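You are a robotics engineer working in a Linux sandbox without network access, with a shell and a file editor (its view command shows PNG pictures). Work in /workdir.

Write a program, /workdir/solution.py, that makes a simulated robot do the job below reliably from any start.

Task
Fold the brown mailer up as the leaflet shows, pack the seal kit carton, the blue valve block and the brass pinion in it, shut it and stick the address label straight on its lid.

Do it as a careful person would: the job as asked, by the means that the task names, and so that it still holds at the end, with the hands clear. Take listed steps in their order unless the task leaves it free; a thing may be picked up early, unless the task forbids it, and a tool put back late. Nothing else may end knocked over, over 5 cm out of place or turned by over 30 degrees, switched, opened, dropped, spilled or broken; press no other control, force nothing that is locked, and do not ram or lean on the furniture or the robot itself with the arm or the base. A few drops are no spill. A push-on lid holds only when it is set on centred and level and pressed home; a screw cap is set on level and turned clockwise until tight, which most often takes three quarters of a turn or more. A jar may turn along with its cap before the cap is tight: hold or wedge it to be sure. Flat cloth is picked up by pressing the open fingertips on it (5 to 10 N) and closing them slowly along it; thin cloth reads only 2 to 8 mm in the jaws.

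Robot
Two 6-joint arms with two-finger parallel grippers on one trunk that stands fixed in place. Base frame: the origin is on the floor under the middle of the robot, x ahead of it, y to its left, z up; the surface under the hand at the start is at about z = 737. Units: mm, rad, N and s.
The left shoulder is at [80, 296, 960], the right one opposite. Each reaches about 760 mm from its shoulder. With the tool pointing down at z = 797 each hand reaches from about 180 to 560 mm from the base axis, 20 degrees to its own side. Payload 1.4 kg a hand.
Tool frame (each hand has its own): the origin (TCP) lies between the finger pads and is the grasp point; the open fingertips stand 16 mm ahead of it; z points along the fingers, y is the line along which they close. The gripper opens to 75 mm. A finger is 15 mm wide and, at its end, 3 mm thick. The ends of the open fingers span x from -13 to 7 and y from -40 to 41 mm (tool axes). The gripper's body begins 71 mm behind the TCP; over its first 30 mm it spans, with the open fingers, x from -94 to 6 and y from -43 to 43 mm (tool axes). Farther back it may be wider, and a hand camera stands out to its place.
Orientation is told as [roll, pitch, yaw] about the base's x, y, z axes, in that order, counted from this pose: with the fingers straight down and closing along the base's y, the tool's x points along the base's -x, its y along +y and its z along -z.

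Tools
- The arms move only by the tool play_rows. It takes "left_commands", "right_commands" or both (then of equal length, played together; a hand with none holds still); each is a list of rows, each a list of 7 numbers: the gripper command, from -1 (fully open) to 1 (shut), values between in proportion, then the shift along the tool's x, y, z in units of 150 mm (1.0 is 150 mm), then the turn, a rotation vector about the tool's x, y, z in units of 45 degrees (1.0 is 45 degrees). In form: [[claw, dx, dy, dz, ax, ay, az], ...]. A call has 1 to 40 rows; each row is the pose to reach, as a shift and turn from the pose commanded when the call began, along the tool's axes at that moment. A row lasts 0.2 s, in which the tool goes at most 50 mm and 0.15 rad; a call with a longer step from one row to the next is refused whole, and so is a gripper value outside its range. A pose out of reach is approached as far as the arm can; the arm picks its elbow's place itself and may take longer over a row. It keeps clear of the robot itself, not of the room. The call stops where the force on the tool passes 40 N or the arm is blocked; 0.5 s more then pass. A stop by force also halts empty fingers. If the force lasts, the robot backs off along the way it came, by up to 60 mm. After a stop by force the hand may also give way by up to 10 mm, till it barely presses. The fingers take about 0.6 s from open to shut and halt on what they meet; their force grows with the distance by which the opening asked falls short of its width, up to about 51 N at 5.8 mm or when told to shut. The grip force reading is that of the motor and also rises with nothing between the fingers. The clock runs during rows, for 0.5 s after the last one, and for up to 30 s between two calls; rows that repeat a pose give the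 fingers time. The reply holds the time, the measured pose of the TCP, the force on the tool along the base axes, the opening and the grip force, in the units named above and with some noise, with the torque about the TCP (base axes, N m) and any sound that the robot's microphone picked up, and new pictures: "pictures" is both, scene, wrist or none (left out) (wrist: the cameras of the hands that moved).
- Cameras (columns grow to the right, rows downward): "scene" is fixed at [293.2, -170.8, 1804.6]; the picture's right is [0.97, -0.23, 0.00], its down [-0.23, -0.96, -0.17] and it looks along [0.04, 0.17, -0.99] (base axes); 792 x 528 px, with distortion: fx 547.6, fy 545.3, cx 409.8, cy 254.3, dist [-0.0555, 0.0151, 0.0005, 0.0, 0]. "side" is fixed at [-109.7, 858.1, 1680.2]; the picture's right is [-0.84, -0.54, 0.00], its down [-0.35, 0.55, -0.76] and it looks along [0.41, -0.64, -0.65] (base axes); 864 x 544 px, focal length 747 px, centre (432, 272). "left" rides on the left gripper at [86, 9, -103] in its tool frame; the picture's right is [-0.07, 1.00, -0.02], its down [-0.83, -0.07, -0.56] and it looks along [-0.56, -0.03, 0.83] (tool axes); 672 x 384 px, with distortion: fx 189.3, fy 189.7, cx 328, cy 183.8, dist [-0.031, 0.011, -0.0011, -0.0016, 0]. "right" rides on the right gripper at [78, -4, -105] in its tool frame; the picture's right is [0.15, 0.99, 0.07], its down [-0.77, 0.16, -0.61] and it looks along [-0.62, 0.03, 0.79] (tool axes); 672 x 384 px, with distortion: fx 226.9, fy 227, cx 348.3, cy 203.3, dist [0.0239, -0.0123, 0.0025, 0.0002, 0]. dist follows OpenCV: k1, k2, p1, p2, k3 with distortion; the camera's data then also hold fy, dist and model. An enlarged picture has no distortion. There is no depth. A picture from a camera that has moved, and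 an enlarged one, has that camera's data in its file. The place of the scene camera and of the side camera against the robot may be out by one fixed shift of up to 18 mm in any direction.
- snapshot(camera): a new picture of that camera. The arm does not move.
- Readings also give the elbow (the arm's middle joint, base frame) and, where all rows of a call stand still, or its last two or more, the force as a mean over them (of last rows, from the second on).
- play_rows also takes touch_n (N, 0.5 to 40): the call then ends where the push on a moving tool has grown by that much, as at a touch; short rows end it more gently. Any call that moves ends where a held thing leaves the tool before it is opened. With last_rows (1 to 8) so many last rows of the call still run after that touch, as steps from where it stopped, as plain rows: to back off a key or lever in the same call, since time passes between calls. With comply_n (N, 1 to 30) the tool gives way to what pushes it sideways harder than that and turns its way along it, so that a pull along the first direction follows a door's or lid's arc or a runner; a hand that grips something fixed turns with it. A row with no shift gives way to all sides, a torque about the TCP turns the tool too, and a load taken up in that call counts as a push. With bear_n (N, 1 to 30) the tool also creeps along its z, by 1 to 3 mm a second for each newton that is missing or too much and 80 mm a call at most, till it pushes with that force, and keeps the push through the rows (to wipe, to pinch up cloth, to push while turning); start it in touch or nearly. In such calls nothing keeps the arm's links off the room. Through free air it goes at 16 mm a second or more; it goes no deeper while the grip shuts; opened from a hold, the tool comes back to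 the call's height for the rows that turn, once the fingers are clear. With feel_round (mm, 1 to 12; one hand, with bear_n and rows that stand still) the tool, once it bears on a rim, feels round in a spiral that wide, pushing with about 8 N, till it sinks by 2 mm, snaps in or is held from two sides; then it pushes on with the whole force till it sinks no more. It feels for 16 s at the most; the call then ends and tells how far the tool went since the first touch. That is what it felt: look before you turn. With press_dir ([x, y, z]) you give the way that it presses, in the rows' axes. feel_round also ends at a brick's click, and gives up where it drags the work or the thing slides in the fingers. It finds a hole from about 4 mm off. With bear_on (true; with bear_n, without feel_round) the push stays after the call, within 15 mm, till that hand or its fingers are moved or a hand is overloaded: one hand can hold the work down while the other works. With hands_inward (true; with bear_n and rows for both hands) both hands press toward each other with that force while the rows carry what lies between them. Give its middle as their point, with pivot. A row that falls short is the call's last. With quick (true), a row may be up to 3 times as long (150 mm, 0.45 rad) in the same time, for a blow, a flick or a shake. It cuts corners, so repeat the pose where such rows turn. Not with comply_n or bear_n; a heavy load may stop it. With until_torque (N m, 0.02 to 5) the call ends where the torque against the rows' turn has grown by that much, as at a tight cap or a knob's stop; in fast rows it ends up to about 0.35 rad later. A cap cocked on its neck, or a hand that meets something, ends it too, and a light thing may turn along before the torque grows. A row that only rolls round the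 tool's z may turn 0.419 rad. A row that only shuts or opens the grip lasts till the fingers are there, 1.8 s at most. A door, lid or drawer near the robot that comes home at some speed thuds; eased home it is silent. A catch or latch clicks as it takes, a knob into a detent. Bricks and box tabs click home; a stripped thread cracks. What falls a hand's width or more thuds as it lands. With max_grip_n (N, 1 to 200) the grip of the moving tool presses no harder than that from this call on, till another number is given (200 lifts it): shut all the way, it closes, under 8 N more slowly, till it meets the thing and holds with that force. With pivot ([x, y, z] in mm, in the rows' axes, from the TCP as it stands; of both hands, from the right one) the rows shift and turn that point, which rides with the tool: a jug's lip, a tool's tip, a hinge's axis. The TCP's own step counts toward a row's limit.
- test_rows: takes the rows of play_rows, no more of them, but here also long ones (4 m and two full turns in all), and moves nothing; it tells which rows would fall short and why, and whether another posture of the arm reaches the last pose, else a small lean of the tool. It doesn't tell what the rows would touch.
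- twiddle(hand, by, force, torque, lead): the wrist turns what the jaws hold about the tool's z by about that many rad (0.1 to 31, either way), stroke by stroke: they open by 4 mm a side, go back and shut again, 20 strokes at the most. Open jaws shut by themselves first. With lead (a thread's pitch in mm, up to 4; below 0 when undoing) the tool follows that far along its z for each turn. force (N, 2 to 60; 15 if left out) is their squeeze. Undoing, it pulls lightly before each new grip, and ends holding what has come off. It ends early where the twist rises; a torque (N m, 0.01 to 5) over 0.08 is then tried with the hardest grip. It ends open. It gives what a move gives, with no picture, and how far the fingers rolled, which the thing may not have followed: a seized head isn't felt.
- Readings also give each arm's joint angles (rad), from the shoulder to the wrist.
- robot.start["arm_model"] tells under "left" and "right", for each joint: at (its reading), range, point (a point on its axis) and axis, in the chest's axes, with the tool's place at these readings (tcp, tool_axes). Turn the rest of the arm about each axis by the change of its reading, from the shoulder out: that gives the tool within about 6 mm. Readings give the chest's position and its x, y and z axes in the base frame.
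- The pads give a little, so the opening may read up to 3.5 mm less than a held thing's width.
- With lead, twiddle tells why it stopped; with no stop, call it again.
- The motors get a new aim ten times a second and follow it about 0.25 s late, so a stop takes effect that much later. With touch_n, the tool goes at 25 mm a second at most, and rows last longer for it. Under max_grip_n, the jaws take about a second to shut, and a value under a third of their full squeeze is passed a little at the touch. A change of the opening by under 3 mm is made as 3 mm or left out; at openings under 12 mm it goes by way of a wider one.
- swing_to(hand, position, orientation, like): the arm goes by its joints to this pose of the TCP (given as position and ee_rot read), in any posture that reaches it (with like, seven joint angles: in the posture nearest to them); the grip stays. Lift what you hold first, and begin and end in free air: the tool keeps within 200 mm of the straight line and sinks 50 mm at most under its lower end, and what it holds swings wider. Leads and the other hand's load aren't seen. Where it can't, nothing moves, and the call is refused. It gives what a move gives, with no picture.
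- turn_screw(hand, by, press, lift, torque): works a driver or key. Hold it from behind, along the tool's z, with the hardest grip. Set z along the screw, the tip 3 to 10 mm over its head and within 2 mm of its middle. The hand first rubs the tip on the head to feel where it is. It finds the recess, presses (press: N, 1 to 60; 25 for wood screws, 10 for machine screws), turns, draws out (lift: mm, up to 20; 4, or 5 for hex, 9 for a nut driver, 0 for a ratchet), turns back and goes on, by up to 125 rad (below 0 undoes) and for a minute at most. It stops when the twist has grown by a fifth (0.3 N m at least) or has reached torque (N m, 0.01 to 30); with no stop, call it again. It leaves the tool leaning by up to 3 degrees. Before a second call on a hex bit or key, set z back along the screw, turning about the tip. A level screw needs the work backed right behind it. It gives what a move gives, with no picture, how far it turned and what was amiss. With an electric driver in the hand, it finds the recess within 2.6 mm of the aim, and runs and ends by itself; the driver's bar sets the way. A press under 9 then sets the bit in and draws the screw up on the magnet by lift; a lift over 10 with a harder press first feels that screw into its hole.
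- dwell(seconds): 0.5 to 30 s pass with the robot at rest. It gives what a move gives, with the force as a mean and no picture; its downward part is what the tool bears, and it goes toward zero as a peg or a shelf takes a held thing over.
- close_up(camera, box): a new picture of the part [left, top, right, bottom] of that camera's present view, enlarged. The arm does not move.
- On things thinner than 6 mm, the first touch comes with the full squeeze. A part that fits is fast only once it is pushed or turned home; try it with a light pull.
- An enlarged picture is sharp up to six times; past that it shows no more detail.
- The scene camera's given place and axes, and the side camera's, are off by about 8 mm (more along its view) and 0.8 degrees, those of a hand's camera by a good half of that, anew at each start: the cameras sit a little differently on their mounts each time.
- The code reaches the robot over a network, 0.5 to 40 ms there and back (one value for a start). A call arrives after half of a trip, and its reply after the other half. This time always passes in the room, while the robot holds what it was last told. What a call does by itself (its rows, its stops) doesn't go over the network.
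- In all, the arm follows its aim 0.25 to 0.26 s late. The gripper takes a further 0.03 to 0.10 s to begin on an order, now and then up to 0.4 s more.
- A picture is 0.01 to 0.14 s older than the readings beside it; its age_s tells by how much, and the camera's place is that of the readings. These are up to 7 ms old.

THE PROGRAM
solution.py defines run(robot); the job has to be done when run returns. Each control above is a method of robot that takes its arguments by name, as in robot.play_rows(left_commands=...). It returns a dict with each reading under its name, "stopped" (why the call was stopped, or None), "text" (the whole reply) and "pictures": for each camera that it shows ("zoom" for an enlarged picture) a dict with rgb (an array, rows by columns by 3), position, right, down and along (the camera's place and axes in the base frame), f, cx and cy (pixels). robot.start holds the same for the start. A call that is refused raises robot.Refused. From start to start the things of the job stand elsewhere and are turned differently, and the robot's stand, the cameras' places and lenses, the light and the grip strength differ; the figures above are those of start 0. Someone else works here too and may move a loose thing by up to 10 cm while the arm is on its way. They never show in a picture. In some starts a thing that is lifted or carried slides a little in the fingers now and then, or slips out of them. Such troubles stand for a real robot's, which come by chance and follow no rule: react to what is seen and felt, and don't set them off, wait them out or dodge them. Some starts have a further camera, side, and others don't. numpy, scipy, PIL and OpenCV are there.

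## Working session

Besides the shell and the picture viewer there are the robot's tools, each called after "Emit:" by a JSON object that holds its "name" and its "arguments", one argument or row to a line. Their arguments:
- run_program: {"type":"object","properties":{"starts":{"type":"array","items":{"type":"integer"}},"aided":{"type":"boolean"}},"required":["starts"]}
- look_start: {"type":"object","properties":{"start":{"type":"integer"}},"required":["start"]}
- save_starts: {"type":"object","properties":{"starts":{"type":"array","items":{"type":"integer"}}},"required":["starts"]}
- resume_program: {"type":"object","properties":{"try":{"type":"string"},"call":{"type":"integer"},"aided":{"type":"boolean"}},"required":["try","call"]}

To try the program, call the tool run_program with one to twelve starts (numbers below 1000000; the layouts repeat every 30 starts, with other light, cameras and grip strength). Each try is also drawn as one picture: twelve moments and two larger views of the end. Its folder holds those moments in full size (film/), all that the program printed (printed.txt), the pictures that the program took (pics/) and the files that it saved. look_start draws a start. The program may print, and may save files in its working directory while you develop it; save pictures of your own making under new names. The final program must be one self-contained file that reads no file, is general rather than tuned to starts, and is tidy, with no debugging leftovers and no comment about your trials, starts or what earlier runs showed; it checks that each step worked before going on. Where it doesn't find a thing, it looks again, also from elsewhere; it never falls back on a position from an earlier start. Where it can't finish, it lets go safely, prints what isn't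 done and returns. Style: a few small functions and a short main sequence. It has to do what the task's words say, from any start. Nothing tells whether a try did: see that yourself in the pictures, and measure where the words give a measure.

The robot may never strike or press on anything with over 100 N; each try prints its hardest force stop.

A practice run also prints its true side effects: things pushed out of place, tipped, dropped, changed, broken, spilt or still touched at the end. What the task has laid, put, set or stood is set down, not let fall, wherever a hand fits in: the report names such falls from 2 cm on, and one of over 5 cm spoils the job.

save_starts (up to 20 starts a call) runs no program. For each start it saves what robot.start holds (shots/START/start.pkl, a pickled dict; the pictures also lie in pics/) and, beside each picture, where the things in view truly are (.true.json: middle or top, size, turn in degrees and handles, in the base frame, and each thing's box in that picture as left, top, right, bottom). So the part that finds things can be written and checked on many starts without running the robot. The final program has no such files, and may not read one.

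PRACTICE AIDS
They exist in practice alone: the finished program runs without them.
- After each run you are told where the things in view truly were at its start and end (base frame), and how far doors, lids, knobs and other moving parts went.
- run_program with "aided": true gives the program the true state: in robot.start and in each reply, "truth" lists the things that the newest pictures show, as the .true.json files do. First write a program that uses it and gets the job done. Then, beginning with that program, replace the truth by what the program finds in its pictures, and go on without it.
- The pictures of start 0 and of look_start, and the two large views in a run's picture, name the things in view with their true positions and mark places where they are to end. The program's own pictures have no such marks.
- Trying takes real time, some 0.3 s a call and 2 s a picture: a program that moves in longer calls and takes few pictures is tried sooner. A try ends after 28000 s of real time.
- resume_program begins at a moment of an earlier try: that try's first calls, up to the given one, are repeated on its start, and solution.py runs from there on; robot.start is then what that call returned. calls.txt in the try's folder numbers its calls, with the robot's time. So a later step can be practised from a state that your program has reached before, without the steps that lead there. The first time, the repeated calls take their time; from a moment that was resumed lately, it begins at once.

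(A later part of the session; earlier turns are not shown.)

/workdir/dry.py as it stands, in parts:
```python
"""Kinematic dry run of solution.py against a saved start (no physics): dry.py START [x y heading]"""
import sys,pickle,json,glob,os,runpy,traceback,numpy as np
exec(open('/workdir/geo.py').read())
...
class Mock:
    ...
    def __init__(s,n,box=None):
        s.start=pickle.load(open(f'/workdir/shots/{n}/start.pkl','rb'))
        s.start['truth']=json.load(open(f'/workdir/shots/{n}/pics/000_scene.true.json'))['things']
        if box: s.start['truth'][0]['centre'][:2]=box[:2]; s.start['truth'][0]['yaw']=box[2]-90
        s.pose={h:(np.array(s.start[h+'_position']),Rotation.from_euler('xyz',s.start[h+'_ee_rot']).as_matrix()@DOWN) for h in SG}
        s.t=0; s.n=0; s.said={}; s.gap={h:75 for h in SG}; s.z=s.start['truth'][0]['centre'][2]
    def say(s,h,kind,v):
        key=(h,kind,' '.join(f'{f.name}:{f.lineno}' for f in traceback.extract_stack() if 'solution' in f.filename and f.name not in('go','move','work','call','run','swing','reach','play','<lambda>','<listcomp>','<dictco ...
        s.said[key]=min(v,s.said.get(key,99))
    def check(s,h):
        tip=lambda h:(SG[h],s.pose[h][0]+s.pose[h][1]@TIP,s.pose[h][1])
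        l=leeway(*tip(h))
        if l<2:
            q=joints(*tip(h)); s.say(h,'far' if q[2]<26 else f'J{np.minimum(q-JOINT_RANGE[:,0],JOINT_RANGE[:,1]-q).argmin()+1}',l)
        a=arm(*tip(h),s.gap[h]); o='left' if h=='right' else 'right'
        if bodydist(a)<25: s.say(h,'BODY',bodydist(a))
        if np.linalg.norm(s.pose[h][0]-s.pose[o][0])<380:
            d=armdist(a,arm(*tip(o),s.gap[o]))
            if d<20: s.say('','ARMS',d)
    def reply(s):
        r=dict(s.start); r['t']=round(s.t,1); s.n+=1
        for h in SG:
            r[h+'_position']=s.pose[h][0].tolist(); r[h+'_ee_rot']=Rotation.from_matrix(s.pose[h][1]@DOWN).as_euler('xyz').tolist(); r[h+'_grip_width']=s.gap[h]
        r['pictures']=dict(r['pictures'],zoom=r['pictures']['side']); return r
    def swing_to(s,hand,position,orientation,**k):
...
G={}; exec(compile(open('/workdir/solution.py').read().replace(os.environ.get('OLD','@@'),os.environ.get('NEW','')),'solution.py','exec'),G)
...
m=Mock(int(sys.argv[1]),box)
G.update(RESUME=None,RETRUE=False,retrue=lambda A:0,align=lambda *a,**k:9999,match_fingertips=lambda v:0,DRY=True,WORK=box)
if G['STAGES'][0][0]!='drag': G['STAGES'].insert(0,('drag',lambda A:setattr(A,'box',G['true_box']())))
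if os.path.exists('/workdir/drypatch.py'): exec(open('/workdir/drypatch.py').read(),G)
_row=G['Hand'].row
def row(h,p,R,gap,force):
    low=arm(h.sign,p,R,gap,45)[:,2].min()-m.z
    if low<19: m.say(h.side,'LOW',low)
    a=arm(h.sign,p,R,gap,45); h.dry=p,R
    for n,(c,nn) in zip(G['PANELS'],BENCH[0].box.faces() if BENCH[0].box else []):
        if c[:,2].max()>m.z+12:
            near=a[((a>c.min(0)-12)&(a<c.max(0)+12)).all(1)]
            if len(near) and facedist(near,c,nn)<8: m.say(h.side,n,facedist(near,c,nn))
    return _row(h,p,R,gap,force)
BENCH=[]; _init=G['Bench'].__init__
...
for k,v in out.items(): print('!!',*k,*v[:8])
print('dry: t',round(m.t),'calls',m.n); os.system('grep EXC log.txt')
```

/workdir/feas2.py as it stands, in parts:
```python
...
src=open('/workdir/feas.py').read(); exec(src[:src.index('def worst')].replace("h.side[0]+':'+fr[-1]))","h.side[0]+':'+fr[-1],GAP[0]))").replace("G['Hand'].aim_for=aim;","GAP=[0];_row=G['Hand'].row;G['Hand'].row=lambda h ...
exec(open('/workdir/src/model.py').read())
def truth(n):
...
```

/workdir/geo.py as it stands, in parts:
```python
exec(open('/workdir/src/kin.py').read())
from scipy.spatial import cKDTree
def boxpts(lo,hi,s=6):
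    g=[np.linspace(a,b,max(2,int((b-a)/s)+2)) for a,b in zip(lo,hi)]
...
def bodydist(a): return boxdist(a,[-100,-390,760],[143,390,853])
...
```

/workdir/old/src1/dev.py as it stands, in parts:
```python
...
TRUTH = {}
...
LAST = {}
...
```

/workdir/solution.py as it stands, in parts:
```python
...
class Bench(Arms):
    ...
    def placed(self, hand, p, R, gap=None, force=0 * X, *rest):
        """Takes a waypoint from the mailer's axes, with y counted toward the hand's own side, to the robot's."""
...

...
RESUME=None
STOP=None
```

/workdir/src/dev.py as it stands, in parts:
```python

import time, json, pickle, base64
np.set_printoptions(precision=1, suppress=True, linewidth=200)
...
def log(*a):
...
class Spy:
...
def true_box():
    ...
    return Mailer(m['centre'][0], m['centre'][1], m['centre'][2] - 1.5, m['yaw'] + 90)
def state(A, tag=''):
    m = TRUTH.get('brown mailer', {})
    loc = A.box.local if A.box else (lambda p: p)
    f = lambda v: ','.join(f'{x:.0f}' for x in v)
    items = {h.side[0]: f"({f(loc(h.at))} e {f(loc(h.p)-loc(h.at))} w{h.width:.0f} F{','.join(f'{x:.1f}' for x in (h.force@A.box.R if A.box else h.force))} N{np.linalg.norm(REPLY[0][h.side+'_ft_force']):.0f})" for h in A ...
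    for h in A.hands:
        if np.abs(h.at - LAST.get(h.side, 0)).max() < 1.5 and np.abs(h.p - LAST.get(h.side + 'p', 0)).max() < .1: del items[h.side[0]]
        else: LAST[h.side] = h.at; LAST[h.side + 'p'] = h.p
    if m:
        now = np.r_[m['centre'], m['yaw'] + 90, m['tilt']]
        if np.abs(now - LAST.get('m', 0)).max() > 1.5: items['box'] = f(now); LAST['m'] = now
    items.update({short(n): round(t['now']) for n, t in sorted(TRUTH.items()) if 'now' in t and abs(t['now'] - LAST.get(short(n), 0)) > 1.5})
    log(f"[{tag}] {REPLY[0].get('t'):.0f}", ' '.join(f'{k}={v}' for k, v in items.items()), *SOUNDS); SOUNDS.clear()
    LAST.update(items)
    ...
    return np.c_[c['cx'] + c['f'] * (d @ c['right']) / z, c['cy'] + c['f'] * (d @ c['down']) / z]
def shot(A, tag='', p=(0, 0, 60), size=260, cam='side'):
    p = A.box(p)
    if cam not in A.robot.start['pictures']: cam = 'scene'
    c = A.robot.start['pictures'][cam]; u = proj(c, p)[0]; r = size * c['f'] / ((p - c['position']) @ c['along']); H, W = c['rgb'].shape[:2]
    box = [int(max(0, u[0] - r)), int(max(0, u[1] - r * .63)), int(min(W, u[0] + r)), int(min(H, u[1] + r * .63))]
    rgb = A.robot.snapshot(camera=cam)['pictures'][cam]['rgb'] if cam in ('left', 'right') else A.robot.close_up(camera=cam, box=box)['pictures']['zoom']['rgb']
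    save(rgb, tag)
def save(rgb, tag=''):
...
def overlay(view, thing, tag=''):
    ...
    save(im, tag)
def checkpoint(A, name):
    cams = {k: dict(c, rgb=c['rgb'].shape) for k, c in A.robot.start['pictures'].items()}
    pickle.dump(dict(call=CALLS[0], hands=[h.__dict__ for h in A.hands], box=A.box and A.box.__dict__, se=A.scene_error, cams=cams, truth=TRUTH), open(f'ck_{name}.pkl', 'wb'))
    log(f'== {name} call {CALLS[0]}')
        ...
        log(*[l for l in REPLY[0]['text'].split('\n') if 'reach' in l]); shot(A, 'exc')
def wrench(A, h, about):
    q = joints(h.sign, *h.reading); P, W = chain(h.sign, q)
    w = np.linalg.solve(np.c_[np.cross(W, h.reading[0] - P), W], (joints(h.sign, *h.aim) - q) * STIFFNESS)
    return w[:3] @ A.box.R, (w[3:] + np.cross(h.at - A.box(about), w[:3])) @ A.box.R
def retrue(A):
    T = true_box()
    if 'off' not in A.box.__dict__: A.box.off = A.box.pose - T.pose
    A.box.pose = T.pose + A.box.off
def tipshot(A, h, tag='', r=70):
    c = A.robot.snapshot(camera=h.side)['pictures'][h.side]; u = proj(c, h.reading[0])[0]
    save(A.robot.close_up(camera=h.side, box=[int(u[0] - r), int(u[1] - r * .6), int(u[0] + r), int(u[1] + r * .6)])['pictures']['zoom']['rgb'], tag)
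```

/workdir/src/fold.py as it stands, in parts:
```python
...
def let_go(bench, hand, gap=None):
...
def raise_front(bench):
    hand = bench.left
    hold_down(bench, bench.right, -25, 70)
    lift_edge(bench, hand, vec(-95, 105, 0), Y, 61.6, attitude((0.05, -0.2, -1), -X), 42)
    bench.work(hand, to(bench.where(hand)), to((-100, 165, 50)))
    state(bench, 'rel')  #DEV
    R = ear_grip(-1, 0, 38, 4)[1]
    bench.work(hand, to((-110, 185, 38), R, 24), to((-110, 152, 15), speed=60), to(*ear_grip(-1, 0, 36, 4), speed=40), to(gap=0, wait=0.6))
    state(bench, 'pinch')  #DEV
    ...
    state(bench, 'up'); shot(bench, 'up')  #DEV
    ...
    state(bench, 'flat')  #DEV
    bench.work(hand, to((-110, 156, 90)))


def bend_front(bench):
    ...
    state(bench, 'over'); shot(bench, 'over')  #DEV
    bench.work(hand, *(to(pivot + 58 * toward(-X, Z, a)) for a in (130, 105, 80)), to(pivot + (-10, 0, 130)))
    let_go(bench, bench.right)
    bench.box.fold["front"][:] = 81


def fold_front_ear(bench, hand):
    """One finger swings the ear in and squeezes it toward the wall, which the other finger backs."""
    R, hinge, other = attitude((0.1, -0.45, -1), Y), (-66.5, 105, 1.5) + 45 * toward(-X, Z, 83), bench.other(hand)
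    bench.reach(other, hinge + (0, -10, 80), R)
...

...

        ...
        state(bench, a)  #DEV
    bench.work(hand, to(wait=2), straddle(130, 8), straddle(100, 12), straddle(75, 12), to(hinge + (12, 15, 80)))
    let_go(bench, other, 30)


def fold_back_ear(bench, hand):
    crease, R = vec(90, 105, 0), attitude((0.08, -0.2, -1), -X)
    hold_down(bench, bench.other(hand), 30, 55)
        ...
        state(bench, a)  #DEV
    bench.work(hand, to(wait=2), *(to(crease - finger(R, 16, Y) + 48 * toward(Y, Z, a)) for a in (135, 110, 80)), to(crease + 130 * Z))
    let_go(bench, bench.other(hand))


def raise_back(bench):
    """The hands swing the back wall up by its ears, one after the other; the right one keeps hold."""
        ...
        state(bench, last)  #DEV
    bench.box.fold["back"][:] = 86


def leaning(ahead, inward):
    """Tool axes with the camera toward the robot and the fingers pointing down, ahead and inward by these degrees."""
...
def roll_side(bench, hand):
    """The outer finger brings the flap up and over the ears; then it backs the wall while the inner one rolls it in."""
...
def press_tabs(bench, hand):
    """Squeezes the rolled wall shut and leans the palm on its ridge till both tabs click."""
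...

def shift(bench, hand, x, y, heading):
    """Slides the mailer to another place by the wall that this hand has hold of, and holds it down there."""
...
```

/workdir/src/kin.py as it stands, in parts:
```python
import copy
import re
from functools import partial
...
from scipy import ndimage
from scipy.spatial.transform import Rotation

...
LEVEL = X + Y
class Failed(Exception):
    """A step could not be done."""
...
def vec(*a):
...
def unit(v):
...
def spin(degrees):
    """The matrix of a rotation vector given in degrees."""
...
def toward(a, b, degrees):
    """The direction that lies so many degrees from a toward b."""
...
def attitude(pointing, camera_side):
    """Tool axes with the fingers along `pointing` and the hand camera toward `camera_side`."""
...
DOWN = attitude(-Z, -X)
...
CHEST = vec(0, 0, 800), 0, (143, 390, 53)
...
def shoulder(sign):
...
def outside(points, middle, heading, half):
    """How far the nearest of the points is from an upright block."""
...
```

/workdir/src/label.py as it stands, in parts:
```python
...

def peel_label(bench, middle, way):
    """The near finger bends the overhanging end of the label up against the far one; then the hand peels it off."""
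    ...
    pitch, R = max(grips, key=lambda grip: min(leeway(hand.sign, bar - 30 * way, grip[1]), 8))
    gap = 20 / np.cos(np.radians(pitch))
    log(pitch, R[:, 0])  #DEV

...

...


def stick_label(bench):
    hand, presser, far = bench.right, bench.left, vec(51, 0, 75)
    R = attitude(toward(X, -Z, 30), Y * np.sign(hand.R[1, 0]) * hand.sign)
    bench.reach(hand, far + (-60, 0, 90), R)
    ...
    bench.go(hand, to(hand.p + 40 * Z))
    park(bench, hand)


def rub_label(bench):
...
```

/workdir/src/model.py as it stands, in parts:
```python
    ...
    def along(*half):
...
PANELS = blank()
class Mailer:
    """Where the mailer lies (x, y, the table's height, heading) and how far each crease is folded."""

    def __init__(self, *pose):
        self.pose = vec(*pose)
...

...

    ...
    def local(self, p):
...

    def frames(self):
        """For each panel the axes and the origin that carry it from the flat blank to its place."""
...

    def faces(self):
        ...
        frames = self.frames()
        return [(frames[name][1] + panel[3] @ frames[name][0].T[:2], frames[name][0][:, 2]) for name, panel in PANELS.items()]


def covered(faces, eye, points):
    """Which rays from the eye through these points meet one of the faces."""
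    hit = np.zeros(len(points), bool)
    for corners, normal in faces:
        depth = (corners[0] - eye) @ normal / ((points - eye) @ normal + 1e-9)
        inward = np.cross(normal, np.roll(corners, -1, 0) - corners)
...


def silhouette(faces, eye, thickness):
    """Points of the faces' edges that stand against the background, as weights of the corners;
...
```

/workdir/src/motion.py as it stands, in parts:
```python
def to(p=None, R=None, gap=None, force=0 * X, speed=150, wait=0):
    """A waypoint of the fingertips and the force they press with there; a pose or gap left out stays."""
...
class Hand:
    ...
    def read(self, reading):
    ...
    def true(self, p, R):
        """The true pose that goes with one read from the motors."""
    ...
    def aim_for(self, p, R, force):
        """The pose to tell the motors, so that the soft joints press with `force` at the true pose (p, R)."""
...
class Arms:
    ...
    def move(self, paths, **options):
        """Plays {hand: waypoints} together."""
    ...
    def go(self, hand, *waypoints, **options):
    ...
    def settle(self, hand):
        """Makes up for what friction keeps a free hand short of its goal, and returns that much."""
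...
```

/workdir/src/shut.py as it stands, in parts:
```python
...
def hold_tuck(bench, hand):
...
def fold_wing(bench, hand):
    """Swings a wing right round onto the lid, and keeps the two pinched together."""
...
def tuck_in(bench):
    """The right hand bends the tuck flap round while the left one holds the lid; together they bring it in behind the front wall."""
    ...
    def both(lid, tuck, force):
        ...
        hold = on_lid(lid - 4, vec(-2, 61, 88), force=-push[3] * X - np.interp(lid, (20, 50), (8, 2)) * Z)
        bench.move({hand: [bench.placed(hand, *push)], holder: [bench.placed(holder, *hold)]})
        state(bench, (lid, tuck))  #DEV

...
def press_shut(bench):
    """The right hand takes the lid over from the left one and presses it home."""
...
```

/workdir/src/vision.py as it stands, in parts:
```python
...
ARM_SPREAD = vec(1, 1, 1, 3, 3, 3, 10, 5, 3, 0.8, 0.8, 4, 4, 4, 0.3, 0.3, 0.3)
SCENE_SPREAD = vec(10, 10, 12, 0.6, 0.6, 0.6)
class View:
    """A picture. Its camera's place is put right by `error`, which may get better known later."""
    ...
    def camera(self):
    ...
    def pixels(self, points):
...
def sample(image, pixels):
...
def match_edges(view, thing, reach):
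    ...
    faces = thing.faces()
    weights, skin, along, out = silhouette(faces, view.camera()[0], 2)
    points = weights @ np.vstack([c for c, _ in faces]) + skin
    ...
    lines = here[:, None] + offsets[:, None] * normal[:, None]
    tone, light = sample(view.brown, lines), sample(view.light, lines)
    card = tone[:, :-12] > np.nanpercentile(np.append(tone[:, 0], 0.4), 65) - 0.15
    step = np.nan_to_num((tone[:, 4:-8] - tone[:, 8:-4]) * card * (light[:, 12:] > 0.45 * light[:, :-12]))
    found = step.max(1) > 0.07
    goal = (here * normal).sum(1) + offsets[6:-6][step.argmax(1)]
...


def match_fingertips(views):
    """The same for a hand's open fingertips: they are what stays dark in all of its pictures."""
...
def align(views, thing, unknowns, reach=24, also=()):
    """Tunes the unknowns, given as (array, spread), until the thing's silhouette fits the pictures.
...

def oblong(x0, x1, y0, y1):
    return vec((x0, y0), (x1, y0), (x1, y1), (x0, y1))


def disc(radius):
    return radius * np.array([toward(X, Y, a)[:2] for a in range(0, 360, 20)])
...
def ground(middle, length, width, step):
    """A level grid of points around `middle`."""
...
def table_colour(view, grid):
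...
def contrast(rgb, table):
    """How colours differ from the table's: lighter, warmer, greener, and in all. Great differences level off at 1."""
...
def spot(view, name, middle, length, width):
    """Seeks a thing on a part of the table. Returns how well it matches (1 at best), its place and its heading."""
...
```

```bash
cd /workdir && python3 - <<'E'
s=open('src/model.py').read()
s=s.replace('''    def frames(self):''','''    def placed(self, sign, p, R, gap=None, force=0 * X, *rest):
        """Takes a waypoint from the mailer's axes, with y counted toward the hand's own side, to the robot's."""
        mirror = vec(1, sign, 1)
        axes = self.R * mirror
        return (None if p is None else self(p * mirror), None if R is None else axes @ R * mirror, gap, axes @ force, *rest)

    def folded(self, degrees, *names):
        for name in names:
            self.fold[name][:] = degrees

    def frames(self):''')
s=s.replace('''def covered(''','''class Label:
    """Where the label lies: its middle, and the heading of its long side."""
    thickness = 0

    def __init__(self, *pose):
        self.pose = vec(*pose)

    def faces(self):
        return [(self.pose[:3] + oblong(-48, 48, -32, 32) @ spin(self.pose[3] * Z).T[:2], Z)]

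    @staticmethod
    def edges(brown, light):
        return np.log(light[:, 4:-8] / light[:, 8:-4])


def oblong(x0, x1, y0, y1):
    return vec((x0, y0), (x1, y0), (x1, y1), (x0, y1))


def covered(''')
s=s.replace('''for name, panel in PANELS.items()]
''','''for name, panel in PANELS.items()]

    @staticmethod
    def edges(brown, light):
        """How much each point along some outward lines of pixels looks like the card's edge."""
        card = brown[:, :-12] > np.nanpercentile(np.append(brown[:, 0], 0.4), 65) - 0.15
        return (brown[:, 4:-8] - brown[:, 8:-4]) * card * (light[:, 12:] > 0.45 * light[:, :-12])
''').replace('''is folded."""
''','''is folded."""
    thickness = 2
''')
open('src/model.py','w').write(s)
s=open('src/vision.py').read()
s=s.replace('''def oblong(x0, x1, y0, y1):
    return vec((x0, y0), (x1, y0), (x1, y1), (x0, y1))


''','').replace("view.camera()[0], 2)","view.camera()[0], thing.thickness)")
a=s.index("    tone, light = sample"); b=s.index("    found = step.max")
s=s[:a]+"    step = np.nan_to_num(thing.edges(sample(view.brown, lines), sample(view.light, lines)))\n"+s[b:]
open('src/vision.py','w').write(s)
E
cat > src/bench.py <<'E'


# ---------------------------------------------------------------- the work bench

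TABLE = ground(vec(500, 50, 0), 900, 1500, 5)


class Bench(Arms):
    """The arms together with the cameras and with what is known of the things."""

    def __init__(self, robot):
        super().__init__(robot)
        self.box, self.label, self.parts, self.plan = Mailer(380, 0, 740, 0), None, {}, {}
        self.scene_error, self.blocks, self.free_top = np.zeros(6), [CHEST], None

    def view(self, hand):
        reply = self.robot.snapshot(camera=hand.side)
        return View(reply["pictures"][hand.side], hand.error, hand)

    def overview(self, middle=None, radius=None):
        """The scene camera's picture: all of it, or enlarged around a place."""
        if middle is None:
            return View(self.robot.snapshot(camera="scene")["pictures"]["scene"], self.scene_error)
        whole = View(self.robot.start["pictures"]["scene"], self.scene_error)
        ring = whole.pixels(middle + radius * np.array([toward(X, Y, a) for a in range(0, 360, 20)]))
        part = np.clip([ring.min(0), ring.max(0)], 0, whole.light.shape[::-1]).astype(int)
        return View(self.robot.close_up(camera="scene", box=part.ravel().tolist())["pictures"]["zoom"], self.scene_error)

    def locate(self):
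        """Sees where the mailer has got to and how its creases stand."""
        view = self.overview(self.box(60, 0, 0), 340)
        unknowns = [(self.box.pose, (20, 20, 0, 6))] + [(angle, 8) for angle in self.box.fold.values() if angle % 90]
        keep(self, view)  #DEV
        count = align([view], self.box, unknowns, 24)
        located(self, view, count)  #DEV

    def inland(self, points):
        """How far points are from the table's edge and from whatever stands on it for good."""
        return ndimage.map_coordinates(self.free_top, np.moveaxis(points - TABLE[0, 0], -1, 0)[:2] / 5, order=1, cval=-99)

    def easiest(self, hand, places, attitudes, gap, enough=15, blocks=()):
        """The room and the attitude of the first choice that has enough of it at all these places, or else the most."""
        rooms = [min(enough, *(room([*self.blocks, *blocks], hand.sign, p, R, gap) for p in places)) for R in attitudes]
        return max(rooms), attitudes[np.argmax(rooms)]

    def work(self, hand, *waypoints, **options):
        """Plays waypoints given in the mailer's axes. If the other hand holds it down, that one braces against the push."""
        steps, other = {hand: hand.steps(self.box.placed(hand.sign, *w) for w in waypoints)}, self.other(hand)
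        if other.push[2] < -5:
            steps[other] = [(other.p, other.R, other.gap, other.push * Z - 0.65 * force * LEVEL) for *_, force in steps[hand]]
        self.play(steps, **options)

    def other(self, hand):
        return self.right if hand is self.left else self.left

    def reach(self, hand, p, R):
        self.swing(hand, *self.box.placed(hand.sign, p, R)[:2])

    def where(self, hand):
        return self.box.local(hand.at) * (1, hand.sign, 1)

    def park(self, *hands):
        for hand in hands or self.hands:
            aside = vec(0, 540 * hand.sign, 960)
            if not np.allclose(hand.p, aside):
                self.swing(hand, aside, attitude(-Z, -Y * hand.sign))

    def expect(self, condition, complaint):
        if not condition:
            raise Failed(complaint)


class Rehearsal(Bench):
    """Goes through the steps in thought only, and notes the hands' poses in the mailer's axes."""

    def __init__(self, bench):
        super().__init__(bench.robot)
        self.label, self.blocks, self.poses = bench.label, bench.blocks, {}

    def play(self, steps, **options):
        for hand in steps:
            for hand.p, hand.R, hand.gap, hand.push in steps[hand]:
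                hand.reading = hand.p, hand.R
                for p, R in hand.reading, hand.aim_for(hand.p, hand.R, hand.push):
                    roughly = hand.sign, *p // 12, *R.ravel() // 0.15, hand.gap // 15
                    self.poses[roughly] = hand.sign, self.box.local(p), R, hand.gap

    def swing(self, hand, p, R):
        self.play({hand: [(p, R, hand.gap, 0 * X)]})

    def locate(self):
        pass

    def expect(self, condition, complaint):
        pass
E
cat > src/find.py <<'E'


# ---------------------------------------------------------------- finding the things

LOOKS = [((0, 60, 120), -Z, Y - X), ((40, 190, 50), (0, -0.1, -1), -X), ((0, 120, 60), (0, -1.2, -1), -X),
         ((60, 60, 50), (0.6, -0.3, -1), -X), ((20, 40, 50), (0.6, -0.4, -1), Y), ((-90, 70, 50), -Z, Y),
         ((-60, 200, 100), -Z, Y - X)]


def seek(bench, name):
    """Looks for a thing all over the table, if need be with the hands' cameras too. Returns its place and heading."""
    bench.park()
    region = vec(450, 50, bench.box.pose[2]), 1300 if name == "mailer" else 900, 1500
    found = [spot(bench.overview(), name, *region)]
    for hand, x, y in (bench.left, 390, 340), (bench.left, 280, 520), (bench.right, 390, -380):
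        if found[-1][0] < 0.42:
            bench.swing(hand, vec(x, y, 950), DOWN)
            found.append(spot(bench.view(hand), name, *region))
            bench.park(hand)
    score, place, heading = max(found, key=lambda f: f[0])
    spotted(bench, name, score, place, heading, len(found))  #DEV
    bench.expect(score > 0.32, f"the {name} is not to be seen")
    return place, heading


def calibrate(bench, around):
    """Learns where the hands and the cameras truly are, from pictures of the flat blank taken around a given pose."""
    views = {hand: [] for hand in bench.hands}
    for hand in bench.hands:
        bench.go(hand, to(gap=75))
        for p, pointing, camera_side in LOOKS:
            pose = around.placed(hand.sign, p, attitude(pointing, camera_side))[:2]
            if room(bench.blocks, hand.sign, *pose, 75) > 5:
                bench.swing(hand, *pose)
                views[hand].append(bench.view(hand))
        bench.park(hand)
    everything = sum(views.values(), [bench.overview(bench.box(90, 0, 0), 330)])
    keep(bench, *everything)  #DEV
    if not bench.scene_error.any():
        seen = np.median([spot(view, "mailer", bench.box(0, 0, 0), 1100, 1100)[1] for view in everything[1::3]], axis=0)
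        bench.scene_error[:3], bench.box.pose[:3] = seen - bench.box.pose[:3], seen
    unknowns = [(bench.box.pose, (30, 30, 10, 5)), (bench.scene_error, SCENE_SPREAD)] + [(hand.error, ARM_SPREAD) for hand in views]
    count = align(everything, bench.box, unknowns, 40, [match_fingertips(v) for v in views.values()])
    calibrated(bench, count, len(everything))  #DEV


def map_table(bench):
    """The bare top is what has the table's smoothly changing colour and hangs together with the mailer's place."""
    view, grid = bench.overview(), TABLE + bench.box.pose[2] * Z
    rgb, colour, (x, y, _) = sample(view.rgb, view.pixels(grid)), table_colour(view, grid), np.moveaxis(grid / 500, -1, 0)
    terms = np.dstack([x ** 0, x, y, x * x, x * y, y * y])
    for limit in 0.5, 0.4, 0.35:
        top = contrast(rgb, colour)[..., 3] < limit
        colour = (terms @ np.linalg.lstsq(terms[top], rgb[top], rcond=None)[0]).clip(0)
    card = covered(bench.box.faces(), bench.box(1e4 * Z), grid.reshape(-1, 3)).reshape(top.shape)
    parts = [np.linalg.norm(grid - place, axis=-1) < 55 for place, _ in bench.parts.values()]
    top = ndimage.median_filter(top, 5) | ndimage.binary_dilation(card, iterations=2) | np.any(parts, axis=0)
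    cores = ndimage.label(ndimage.distance_transform_edt(top) > 10)[0]
    top = ndimage.distance_transform_edt(cores != np.median(cores[card & (cores > 0)])) <= 10
    top |= card | ndimage.binary_closing(top, iterations=4)
    bench.free_top = 5 * (ndimage.distance_transform_edt(top) - ndimage.distance_transform_edt(~top))
    save(np.nan_to_num(np.where((abs(bench.free_top) < 6)[..., None], (255, 0, 0), rgb))[::-1, ::-1].astype(np.uint8))  #DEV


def find_label(bench):
    place, heading = seek(bench, "label")
    bench.label = label = Label(*place + 75 * Z, heading)
    align([bench.overview(label.pose[:3], 160)], label, [(label.pose, (8, 8, 0, 5))], 14)
    spotted(bench, 'label', 1, label.pose[:3], label.pose[3], 0)  #DEV
    bench.blocks = [CHEST, (label.pose[:3] + 23 * toward(X, Y, label.pose[3]) - 75 * Z, label.pose[3], (71, 60, 75))]


def survey(bench):
    place, heading = seek(bench, "mailer")
    bench.box = Mailer(*place, heading)
    calibrate(bench, Mailer(380, 0, 820, 0))
    find_label(bench)
    bench.parts = {name: seek(bench, name) for name in PARTS}
    map_table(bench)


# ---------------------------------------------------------------- making room

class Need:
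    """The space that a step takes, in the mailer's axes, and the place chosen for it."""

    def __init__(self, rehearsal, action):
        box, rehearsal.poses = rehearsal.box, {}
        edges = silhouette(box.faces(), box(1e4 * Z), 0)[0] @ np.vstack([corners for corners, _ in box.faces()])
        self.outline = box.local(edges[::4]) * LEVEL
        action(rehearsal)
        self.poses, self.place = list(rehearsal.poses.values()), None

    def room(self, bench, places):
        origin, R = places[:, :3], np.array([spin(heading * Z) for heading in places[:, 3]])
        rim, overhang = origin[:, None] + self.outline @ R.swapaxes(1, 2), 0.3 * (67 - self.outline[:, 0]).clip(0)
        spare = np.minimum((bench.inland(rim) + overhang).min(1), outside(rim, *bench.blocks[1]))
        hands = [room(bench.blocks, sign, origin + R @ p, R @ axes, gap) for sign, p, axes, gap in self.poses]
        return np.min([spare / 2, *hands], axis=0)


def make_plan(bench):
    """Chooses where the mailer is to lie for each step, so that the hands have room and it is seldom moved."""
    rehearsal, z = Rehearsal(bench), bench.box.pose[2]
    bench.plan = {name: Need(rehearsal, action) for name, (_, _, action) in STEPS.items()}
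    places = np.array([(x, y, z, h) for x in range(290, 431, 10) for y in range(-60, 221, 20) for h in range(-40, 31, 5)])
    liking = -np.linalg.norm((places - (380, 0, z, 0)) / (30, 30, 1, 6), axis=1)
    needs = list(bench.plan.values())
    rooms = np.array([need.room(bench, places) for need in needs])
    while needs:
        serves = np.logical_and.accumulate(rooms >= np.minimum(rooms.max(1, keepdims=True) - 2, 7))
        count = serves.any(1).sum()
        best = np.where(serves[count - 1], rooms[:count].min(0).clip(None, 15) + liking, -np.inf).argmax()
        for need in needs[:count]:
            need.place = places[best]
        log('plan', count, places[best], rooms[:count, best])  #DEV
        needs, rooms = needs[count:], rooms[count:]


def make_room(bench, name):
    """Slides the mailer to the place chosen for a step, unless it lies well enough."""
    need, slide = bench.plan[name], STEPS[name][0]
    bench.locate()
    for _ in range(3):
        here, there = need.room(bench, np.array([bench.box.pose, need.place]))
        if here > min(there - 2.5, 5) and np.linalg.norm((bench.box.pose - need.place) * (1, 1, 0, 3)) < 30:
            break
        slide(bench, Mailer(*need.place[:2], bench.box.pose[2], need.place[3]))
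        bench.locate()


def drag(bench, goal, grip=vec(10, 140, 3), force=4):
    """Presses a fingertip of each hand on the mailer and slides it along."""
    box, strokes = bench.box, {}
    for hand in bench.hands:
        p = spin((np.clip(box.pose[3], -35, 35) - box.pose[3]) * Z) @ (grip * (1, hand.sign, 1))
        out = unit((box(p) - shoulder(hand.sign)) * LEVEL)
        choices = [attitude(-Z, hand.sign * Y - X)] + [attitude(k * out - Z, hand.sign * np.cross(Z, out)) for k in (0.2, 0.5, 0.9)]
        R = bench.easiest(hand, [box(p), box(p + 110 * Z), goal(p)], choices, 0)[1]
        bench.swing(hand, box(p + 110 * Z), R)
        strokes[hand] = [to(box(p + 20 * Z), gap=0), to(box(p - 3 * Z), speed=60), to(force=-force * Z)]
    bench.move(strokes)
    ends = {hand: goal(box.local(hand.at)) for hand in strokes}
    for _ in range(2):
        bench.move({hand: [to(hand.p + (ends[hand] - hand.at) * LEVEL, force=-force * Z, speed=60)] for hand in strokes})
    state(bench, 'drag')  #DEV
    box.pose[:] = goal.pose
    bench.move({hand: [to(hand.at), to(hand.at + 90 * Z), to(hand.at + (0, 90 * hand.sign, 130))] for hand in strokes})
    bench.park()
E
cat > src/pack.py <<'E'


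# ---------------------------------------------------------------- the parts

# Width between the jaws, grip force, and the y and heading of the part's place in the box.
PARTS = {"carton": (46, 8, -44, 0), "block": (32, 25, 49, 0), "pinion": (35, 25, 6, -80)}
LEAN = 30


def best_grip(bench, name, leans, blocks):
    place, heading = bench.parts[name]
    turns = range(0, 360, 20 if name == "pinion" else 180)
    grips = [spin((heading + turn) * Z) @ leaning(lean, 0) for lean in leans for turn in turns]
    return bench.easiest(bench.left, [place, place + 110 * Z], grips, 75, 30, blocks)


def upright(pose):
    """The block that the tray takes with its lid up."""
    return pose[:3], pose[3], (72, 160, 275)


def holds(bench, name):
    return abs(bench.left.width - PARTS[name][0]) < 9


def pick(bench, name, leans, blocks=()):
    """Looks at a part from close by and, if it still lies as it did, takes it. Tells whether the hand has it."""
    hand, (place, heading), (width, force, *_) = bench.left, bench.parts[name], PARTS[name]
    R = best_grip(bench, name, leans, blocks)[1]
    bench.swing(hand, place + 110 * Z, R)
    bench.go(hand, to(place + 70 * Z, gap=75))
    view = bench.view(hand)
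    score, *seen = spot(view, name, place, 340, 340)
    spotted(bench, name, score, *seen, -1); keep(bench, view)  #DEV
    bench.parts[name] = now, turn = seen if score > 0.3 else seek(bench, name)
    turn = (turn - heading + 90) % 180 - 90
    if score <= 0.3 or np.linalg.norm(now - place) > 15 or abs(turn) > 12:
        return False
    bench.go(hand, to(now + 30 * Z, spin(turn * Z) @ R, width + 24), to(now + 2 * Z, speed=60))
    bench.go(hand, to(gap=0, wait=1), max_grip_n=force)
    state(bench, 'grip')  #DEV
    bench.go(hand, to(now + 40 * Z, speed=80))
    if not holds(bench, name):
        bench.go(hand, to(now + 2 * Z, speed=60))
        release(bench)
    return hand.gap == 0


def release(bench):
    hand = bench.left
    state(bench, 'down')  #DEV
    bench.go(hand, to(gap=min(hand.width + 9, 75), wait=0.6), to(hand.p + 25 * Z, speed=60), to(hand.p + 110 * Z), max_grip_n=200)


def distance_to(points, places):
    return cKDTree(np.vstack(points)[:, :2]).query(places[..., :2])[0]


def footprint(outline, pose):
    return Mailer(*pose)(np.vstack([outline * k for k in (1, 0.75, 0.5, 0.25)]))


def clearance(bench, places):
    """How far places are from wherever the mailer will come; it may pass more closely than it may lie."""
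    lying, passing, pose = [], [], bench.box.pose
    for need in bench.plan.values():
        *between, last = (footprint(need.outline, p) for p in np.linspace(pose, need.place, 7)[1:])
        lying, passing, pose = lying + [last], passing + between, need.place
    return np.minimum(distance_to(lying, places), distance_to(passing, places) + 30)


def draw_near(bench, name):
    """Presses a fingertip on a part that is beyond the hand's grasp, and draws it in."""
    hand, top = bench.left, bench.parts[name][0] + 16 * Z
    out, mailer = unit((top - shoulder(1)) * LEVEL), footprint(next(iter(bench.plan.values())).outline, bench.box.pose)
    others = [mailer] + [place for other, (place, _) in bench.parts.items() if other != name]
    ways = {a: top - np.linspace(30, 140)[:, None] * (spin(a * Z) @ out) for a in range(-60, 61, 10)}
    end = ways[max(ways, key=lambda a: distance_to(others, ways[a]).clip(0, 60).mean() - abs(a) / 8)][-1]
    choices = [attitude(toward(-Z, out, lean), np.cross(Z, out)) for lean in range(20, 66, 5)]
    bench.swing(hand, top + 70 * Z - 60 * out, bench.easiest(hand, [top, top + 30 * Z], choices, 0, 8)[1])
    bench.go(hand, to(top + 25 * Z, gap=0), to(top - 2 * Z, speed=50), to(force=-3 * Z))
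    state(bench, 'press'); shot(bench, 'far', bench.box.local(top), 150)  #DEV
    bench.go(hand, to(end - 2 * Z, force=-3 * Z, speed=60))
    state(bench, 'drawn')  #DEV
    bench.go(hand, to(hand.at), to(hand.at + 100 * Z))
    bench.parts[name] = seek(bench, name)


def set_aside(bench, name, blocks):
    """Moves a part to a free place within easy reach."""
    hand, leans = bench.left, (LEAN, 15, 0, 40, -12)
    if best_grip(bench, name, leans, blocks)[0] < 4:
        return draw_near(bench, name)
    if not pick(bench, name, leans, blocks):
        return
    places = TABLE[::2, ::2].reshape(-1, 3) + bench.box.pose[2] * Z
    others = [place for other, (place, _) in bench.parts.items() if other != name] + [shoulder(1)]
    free = np.min([clearance(bench, places), bench.inland(places) + 15, distance_to(others, places) - 5], axis=0)
    place = places[(free.clip(None, 85) - np.linalg.norm((places - (420, 400, 0)) * LEVEL, axis=1) / 8).argmax()]
    heading = np.degrees(np.arctan2(*(place - shoulder(1))[1::-1]))
    R = spin((heading - np.degrees(np.arctan2(-hand.R[0, 1], hand.R[1, 1]))) * Z) @ hand.R
    log('aside', name, place, heading)  #DEV
    bench.go(hand, to(place + 40 * Z), to(R=R), to(place + Z, speed=60))
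    release(bench)
    bench.parts[name] = place, 0 if name == "pinion" else heading


def clear_parts(bench):
    """Sees to it that the parts lie out of the mailer's way, and can be picked up once it stands."""
    for _ in range(12):
        amiss = [name for name, (place, _) in bench.parts.items() if clearance(bench, place) < 68
                 or best_grip(bench, name, [LEAN], [upright(bench.plan["pack the " + name].place)])[0] < 7]
        if not amiss:
            break
        set_aside(bench, min(amiss, key=lambda name: np.linalg.norm(bench.parts[name][0] - shoulder(1))), [])


def fetch(bench, name):
    """Picks a part up and brings it over the box."""
    hand, (_, _, y, heading), blocks = bench.left, PARTS[name], [upright(bench.box.pose)]
    for _ in range(8):
        if best_grip(bench, name, [LEAN], blocks)[0] < 2:
            set_aside(bench, name, blocks)
        elif pick(bench, name, [LEAN], blocks):
            bench.work(hand, to((0, 280, 40)), to((0, 200, 40), spin(heading * Z) @ leaning(LEAN, 0)))
            if holds(bench, name):
                return
            release(bench)
            bench.parts[name] = seek(bench, name)
    raise Failed(f"the {name} could not be picked up")


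def stow(bench, name):
    hand, (_, _, y, heading) = bench.left, PARTS[name]
    bench.work(hand, to((0, 180, 100), spin(heading * Z) @ leaning(LEAN, 0)), to((0, y, 100)), to((0, y, 35), speed=100))
    short = bench.settle(hand) @ bench.box.R * LEVEL
    bench.work(hand, to(short + (0, y, 3), speed=50))
    arrived = holds(bench, name)
    release(bench)
    shot(bench, name, cam='left')  #DEV
    bench.work(hand, to((-20, 240, 150)))
    bench.expect(arrived, f"the {name} slipped out of the fingers")
    bench.parts.pop(name, None)
E
cat > src/main.py <<'E'


# ---------------------------------------------------------------- the job

# For each step: how the mailer is slid to its place, what is fetched for it, and the step itself.
STEPS = {
    "raise the front wall": (drag, None, raise_front),
    "bend the front wall": (drag, None, bend_front),
    **{f"fold the {side} front ear": (drag, None, partial(fold_front_ear, side=side)) for side in ("left", "right")},
    **{f"fold the {side} back ear": (drag, None, partial(fold_back_ear, side=side)) for side in ("right", "left")},
    "roll the left wall": (drag, None, first_side),
    "roll the right wall": (shift, None, second_side),
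    **{"pack the " + name: (shift, partial(fetch, name=name), partial(stow, name=name)) for name in PARTS},
    "shut the lid": (shift, None, shut_lid),
    "stick the label on": (partial(drag, grip=vec(0, 85, 75), force=8), peel_label, stick_label)}


def set_up(bench):
    make_plan(bench)
    clear_parts(bench)


def lay_out(bench):
    make_room(bench, next(iter(STEPS)))
    calibrate(bench, bench.box)


def carry_out(bench, name):
    _, get, action = STEPS[name]
    make_room(bench, name)
    if get:
        get(bench)
    action(bench)
    del bench.plan[name]
E
python3 - <<'E'
s=open('/workdir/src/kin.py').read()
s=s.replace("import copy\n","").replace("from scipy.spatial.transform","from scipy.spatial import cKDTree\nfrom scipy.spatial.transform")
open('/workdir/src/kin.py','w').write(s)
s=open('/workdir/src/fold.py').read()
s=s.replace("    bench.work(hand, to((-110, 156, 90)))\n","    bench.work(hand, to((-110, 156, 90)), to((-40, 230, 170)))\n    let_go(bench, bench.right)\n    bench.box.folded(14, \"front\")\n")
s=s.replace('bench.box.fold["front"][:] = 81','bench.box.folded(81, "front")').replace("to(pivot + (-10, 0, 130)))","to(pivot + (-10, 0, 130)), to((-40, 230, 170)))")
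s=s.replace('''def fold_front_ear(bench, hand):
    """One finger swings the ear in and squeezes it toward the wall, which the other finger backs."""
''','''def fold_front_ear(bench, side):
    """One finger swings the ear in and squeezes it toward the wall, which the other finger backs."""
    hand = getattr(bench, side)
''').replace("to(hinge + (12, 15, 80)))\n    let_go(bench, other, 30)\n","to(hinge + (12, 15, 80)), to((-40, 230, 170)))\n    let_go(bench, other, 30)\n    bench.box.folded(85, side + \" front ear\")\n")
s=s.replace('''def fold_back_ear(bench, hand):
    crease, R = vec''','''def fold_back_ear(bench, side):
    hand, crease, R = getattr(bench, side), vec''').replace("to(crease + 130 * Z))\n    let_go(bench, bench.other(hand))\n","to(crease + 130 * Z), to((-40, 230, 170)))\n    let_go(bench, bench.other(hand))\n    bench.box.folded(85, side + \" back ear\")\n")
s=s.replace('bench.box.fold["back"][:] = 86','bench.box.folded(88, "back")')
s=s[:s.index('def shift(')]+'''def hold_wall(bench):
    hand = bench.left
    bench.reach(hand, vec(0, 105, 130), leaning(39, 0))
    bench.work(hand, to(gap=40), to((28, 105, 22), speed=80), to(gap=0, wait=0.6))
    state(bench, 'wall')  #DEV


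def finish_side(bench, hand):
    roll_side(bench, hand)
    press_tabs(bench, hand)
    for each in bench.other(hand), hand:
        let_go(bench, each, 30)
    bench.box.folded(90, *(f"{hand.side} {panel}" for panel in ("outer", "top", "inner", "front ear", "back ear")))
    bench.box.folded(88, "front")
    bench.box.folded(0.1, "lid")


def first_side(bench):
    raise_back(bench)
    finish_side(bench, bench.left)


def second_side(bench):
    hold_wall(bench)
    bench.go(bench.left, to(force=-10 * Z))
    finish_side(bench, bench.right)


def shift(bench, goal):
    """Slides the tray to another place by its left wall."""
    hand = bench.left
    hold_wall(bench)
    p, R = bench.box.local(hand.at), bench.box.R.T @ hand.axes
    bench.box.pose[:] = goal.pose
    bench.go(hand, to(goal(p), goal.R @ R, speed=60))
    bench.settle(hand)
    let_go(bench, hand, 30)
'''
open('/workdir/src/fold.py','w').write(s)
s=open('/workdir/src/shut.py').read()
s=s.replace("bench.placed(hand, *push)","bench.box.placed(hand.sign, *push)").replace("bench.placed(holder, *hold)","bench.box.placed(holder.sign, *hold)")
s+='''

def shut_lid(bench):
    hold_tuck(bench, bench.left)
    for hand in bench.right, bench.left:
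        fold_wing(bench, hand)
    tuck_in(bench)
    press_shut(bench)
    bench.box.folded(90, "front", "back", "lid", "tuck", "left wing", "right wing")
'''
open('/workdir/src/shut.py','w').write(s)
s=open('/workdir/src/label.py').read()
a=s.index('def peel_label'); b=s.index("    gap = 20 /")
s=s[:a]+'''def label_grip(bench):
    """The pitch of the hand that takes the label, and the side that its camera is on."""
    way = toward(X, Y, bench.label.pose[3])
    grips = [attitude(toward(way, -Z, pitch), side * np.cross(Z, way)) for pitch in range(45, 80, 5) for side in (1, -1)]
    places = bench.label.pose[:3] + np.array([-60 * way, 80 * Z - 70 * way, 80 * Z])
    R = bench.easiest(bench.right, places, grips, 0, 6)[1]
    return np.degrees(np.arcsin(-R[2, 2])), np.sign(R[:, 0] @ np.cross(Z, way))


def peel_label(bench):
    """The near finger bends the overhanging end of the label up against the far one; then the hand peels it off."""
    find_label(bench)
    hand, way, (pitch, side) = bench.right, toward(X, Y, bench.label.pose[3]), label_grip(bench)
    bar, R = bench.label.pose[:3] - 14 * way, attitude(toward(way, -Z, pitch), side * np.cross(Z, way))
'''+s[b:]
s=s.replace("Y * np.sign(hand.R[1, 0]) * hand.sign","Y * label_grip(bench)[1] * hand.sign").replace("    park(bench, hand)\n","    bench.park(hand)\n    rub_label(bench)\n")
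open('/workdir/src/label.py','w').write(s)
E
```

```text
(no output)
```

```bash
cd /workdir && python3 - <<'E'
s=open('src/dev.py').read()
a=s.index('def checkpoint'); b=s.index('def wrench')
s=s[:a]+'''def freeze(o):
    if isinstance(o, (Mailer, Label, Need)): return ('@' + type(o).__name__, o.__dict__)
    return {k: freeze(v) for k, v in o.items()} if isinstance(o, dict) else o
def thaw(o):
    if isinstance(o, tuple) and isinstance(o[0], str) and o[0][0] == '@':
        n = object.__new__(globals()[o[0][1:]]); n.__dict__.update(o[1]); return n
    return {k: thaw(v) for k, v in o.items()} if isinstance(o, dict) else o
NAMES = dict(mailer='brown mailer', label='address label', carton='seal kit carton', block='blue valve block', pinion='brass pinion')
GAUGE = []; NK = [0]
def gauge(p, h=0):
    if not GAUGE: return np.array(p, float), h
    T, E = Mailer(*GAUGE[0]), Mailer(*GAUGE[1]); return E(T.local(np.array(p))), h + E.pose[3] - T.pose[3]
def keep(A, *views):
    NK[0] += 1
    if 'DRY' not in globals(): pickle.dump(dict(views=[(v.data, v.hand and v.hand.side, v.reading) for v in views], err={h.side: h.error for h in A.hands}, se=A.scene_error, box=freeze(A.box), truth=TRUTH, gauge=GAUGE, parts=A.parts), open(f'k{NK[0]:02d}.pkl', 'wb'))
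def spotted(A, name, score, place, heading, n):
    t = TRUTH.get(NAMES[name]); e = ''
    if t: p, h = gauge(t['centre'], t['yaw']); e = f"err {(place - p)[:2]} {(heading - h + 45) % 90 - 45:.0f}"
    log(f'  {name} {score:.2f} n{n} {place[:2].round()} {heading:.0f} {e}')
def located(A, view, count):
    e = ''
    if TRUTH: T = true_box(); e = f"err {(A.box.pose - np.append(*gauge(T.pose[:3], T.pose[3])))[[0, 1, 3]]}"
    log(f'  loc k{NK[0]} n{count} {A.box.pose[[0, 1, 3]].round()} {e}', *(f'{short(k)}={v[0]:.0f}' for k, v in A.box.fold.items() if v % 90)); overlay(view, A.box, f'k{NK[0]}')
def calibrated(A, count, n):
    if TRUTH: GAUGE[:] = true_box().pose, A.box.pose.copy()
    log('  cal', count, n, A.box.pose, TRUTH and GAUGE[1] - GAUGE[0], A.scene_error, *(h.error[:6] for h in A.hands))
def checkpoint(A, name):
    cams = {k: dict(c, rgb=c['rgb'].shape) for k, c in A.robot.start['pictures'].items()}
    rest = freeze({k: v for k, v in A.__dict__.items() if k not in ('robot', 'hands', 'left', 'right', 'heard')})
    open(f'ck_{name}.pkl', 'wb').write(zlib.compress(pickle.dumps(dict(call=CALLS[0], hands=[h.__dict__ for h in A.hands], rest=rest, cams=cams, truth=TRUTH, gauge=GAUGE))))
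    log(f'== {name} call {CALLS[0]}')
def run(robot):
    import traceback
    robot = Spy(robot); A = Bench(robot); names = [n for n, _ in STAGES]; first = 0
    if RESUME:
        d = pickle.loads(zlib.decompress(base64.b64decode(RESUME[1]))); first = names.index(RESUME[0]); CALLS[0] = d['call']
        for h, s in zip(A.hands, d['hands']): h.__dict__.update(s)
        A.__dict__.update(thaw(d['rest'])); TRUTH.update(d['truth']); GAUGE[:] = d['gauge']
        robot.start = dict(robot.start, pictures={k: dict(c, rgb=np.zeros(c['rgb'], np.uint8)) for k, c in d['cams'].items()})
    try:
        for name, step in STAGES[first:]:
            checkpoint(A, name)
            if name == STOP: break
            step(A); state(A, name + ' done')
    except Exception as e:
        log('EXC', repr(e)[:300], [f'{f.name}:{f.lineno}' for f in traceback.extract_tb(e.__traceback__)][1:]); state(A, 'exc')
        log(*[l for l in REPLY[0]['text'].split('\\n') if 'reach' in l]); shot(A, 'exc')
STAGES = [('survey', survey), ('setup', set_up), ('layout', lay_out)] + [(k, partial(carry_out, name=n)) for k, n in zip('front bend earL earR bearR bearL rollL rollR carton block pinion shut label'.split(), STEPS)] + [('end', lambda A: (A.park(), shot(A, 'end', (0, 0, 74), 150), shot(A, 'end', (0, 0, 74), 150, 'scene')))]
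'''+s[b:]
s=s.replace("import time, json, pickle, base64","import time, json, pickle, base64, zlib")
s=s.replace("def state(A, tag=''):\n","def state(A, tag=''):\n    if isinstance(A, Rehearsal): return\n").replace("cam='side'):\n","cam='side'):\n    if isinstance(A, Rehearsal): return\n")
s=s.replace("    items.update({short(n)","""    for k in 'carton', 'block', 'pinion', 'label':
        if NAMES[k] in TRUTH:
            t = TRUTH[NAMES[k]]; now = np.r_[t['centre'], t['yaw'], t['tilt']]
            if np.abs(now - LAST.setdefault('@' + k, now)).max() > 1.5: p, h = gauge(now[:3], now[3]); items[k] = f(np.r_[loc(p), h - A.box.pose[3], now[4]]); LAST['@' + k] = now
    items.update({short(n)""")
a=s.index('def retrue'); b=s.index('def tipshot'); s=s[:a]+s[b:]
open('src/dev.py','w').write(s)
import re
s=open('src/label.py').read(); s=re.sub(r"; pic\(bench.*\)  #DEV","  #DEV",s); open('src/label.py','w').write(s)
s=open('mk').read().replace("shut label dev","shut label main dev").replace("pickle.loads(b)","pickle.loads(zlib.decompress(b))").replace("import sys,","import zlib,sys,"); open('mk','w').write(s)
s=open('dry.py').read()
a=s.index("G.update(RESUME"); b=s.index("_row=G['Hand'].row")
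s=s[:a]+'''def fakespot(view,name,*a):
    if name in BENCH[0].parts: return (1,*BENCH[0].parts[name])
    t=G['TRUTH'][G['NAMES'][name]]; return 1,vec(*t['centre'][:2],m.z-1.5),(t['yaw']+90*(name in('mailer','label')))*(name!='pinion')
def fakemap(A):
    top=pickle.load(open('/workdir/tops.pkl','rb'))[int(sys.argv[1])%30]; T=G['TABLE']; full=np.zeros(top.shape,np.uint8)
    cv2.fillConvexPoly(full,cv2.convexHull(cv2.findNonZero(top.astype(np.uint8))),1)
    top=top|(full>0)&((T[...,0]<590)|(abs(T[...,1])>380)); A.free_top=5*(ndimage.distance_transform_edt(top)-ndimage.distance_transform_edt(~top))
_dn=G['draw_near']
def dn(A,name):
    G['seek']=lambda A,n:(A.left.p*LEVEL+(m.z-1.5)*Z,A.parts[n][1]); _dn(A,name); G['log']('drawn',name,A.parts[name])
G.update(RESUME=None,align=lambda *a,**k:9999,match_fingertips=lambda v:0,DRY=True,spot=fakespot,map_table=fakemap,holds=lambda *a:True,draw_near=dn,save=lambda *a:0,overlay=lambda *a:0,checkpoint=lambda *a:0)
G['Bench'].expect=lambda *a:0
'''+s[b:]
s=s.replace("s.start['truth']=json.load(open(f'/workdir/shots/{n}/pics/000_scene.true.json'))['things']","s.start['truth']=sum([json.load(open(f))['things'] for f in sorted(glob.glob(f'/workdir/shots/{n}/pics/*.true.json'),key=lambda f:'scene' not in f)],[])")
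s=s.replace("zoom=r['pictures']['side']","zoom=r['pictures']['scene']").replace("'<dictcomp>')","'<dictcomp>','carry_out','make_room')").replace("os.system('grep EXC log.txt')","os.system('grep -E \"^(EXC|plan|aside|drawn)\" log.txt | tr -s \"\\n \" \"; \"; echo')")
s=s.replace("if bodydist(a)<25","if bodydist(a)<13").replace("if d<20:","if d<16:").replace("if c[:,2].max()>m.z+12:","if c[:,2].max()>m.z+12 and os.environ.get('FACES'):")
open('dry.py','w').write(s)
E
./mk && time python3 dry.py 0
```

```text
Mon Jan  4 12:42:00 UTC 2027
plan 7 [380. 20. 737.5 -10. ] [14.2 13.4 14.2 14.4 14.2 13.2 10. ];plan 4 [400. 80. 737.5 5. ] [15.6 25.7 28.3 29.3];plan 1 [420. 0. 737.5 0. ] [12.8];plan 1 [430. 0. 737.5 15. ] [7.5];aside pinion [420. 400. 737.5] 15.524110996754258;aside block [420. 490. 737.5] 27.82409638425326;
!!  ARMS drag:761=0 drag:763=0 drag:766=1 drag:769=3
dry: t 533 calls 391
real	0m34.623s
user	0m34.619s
sys	0m0.136s
```

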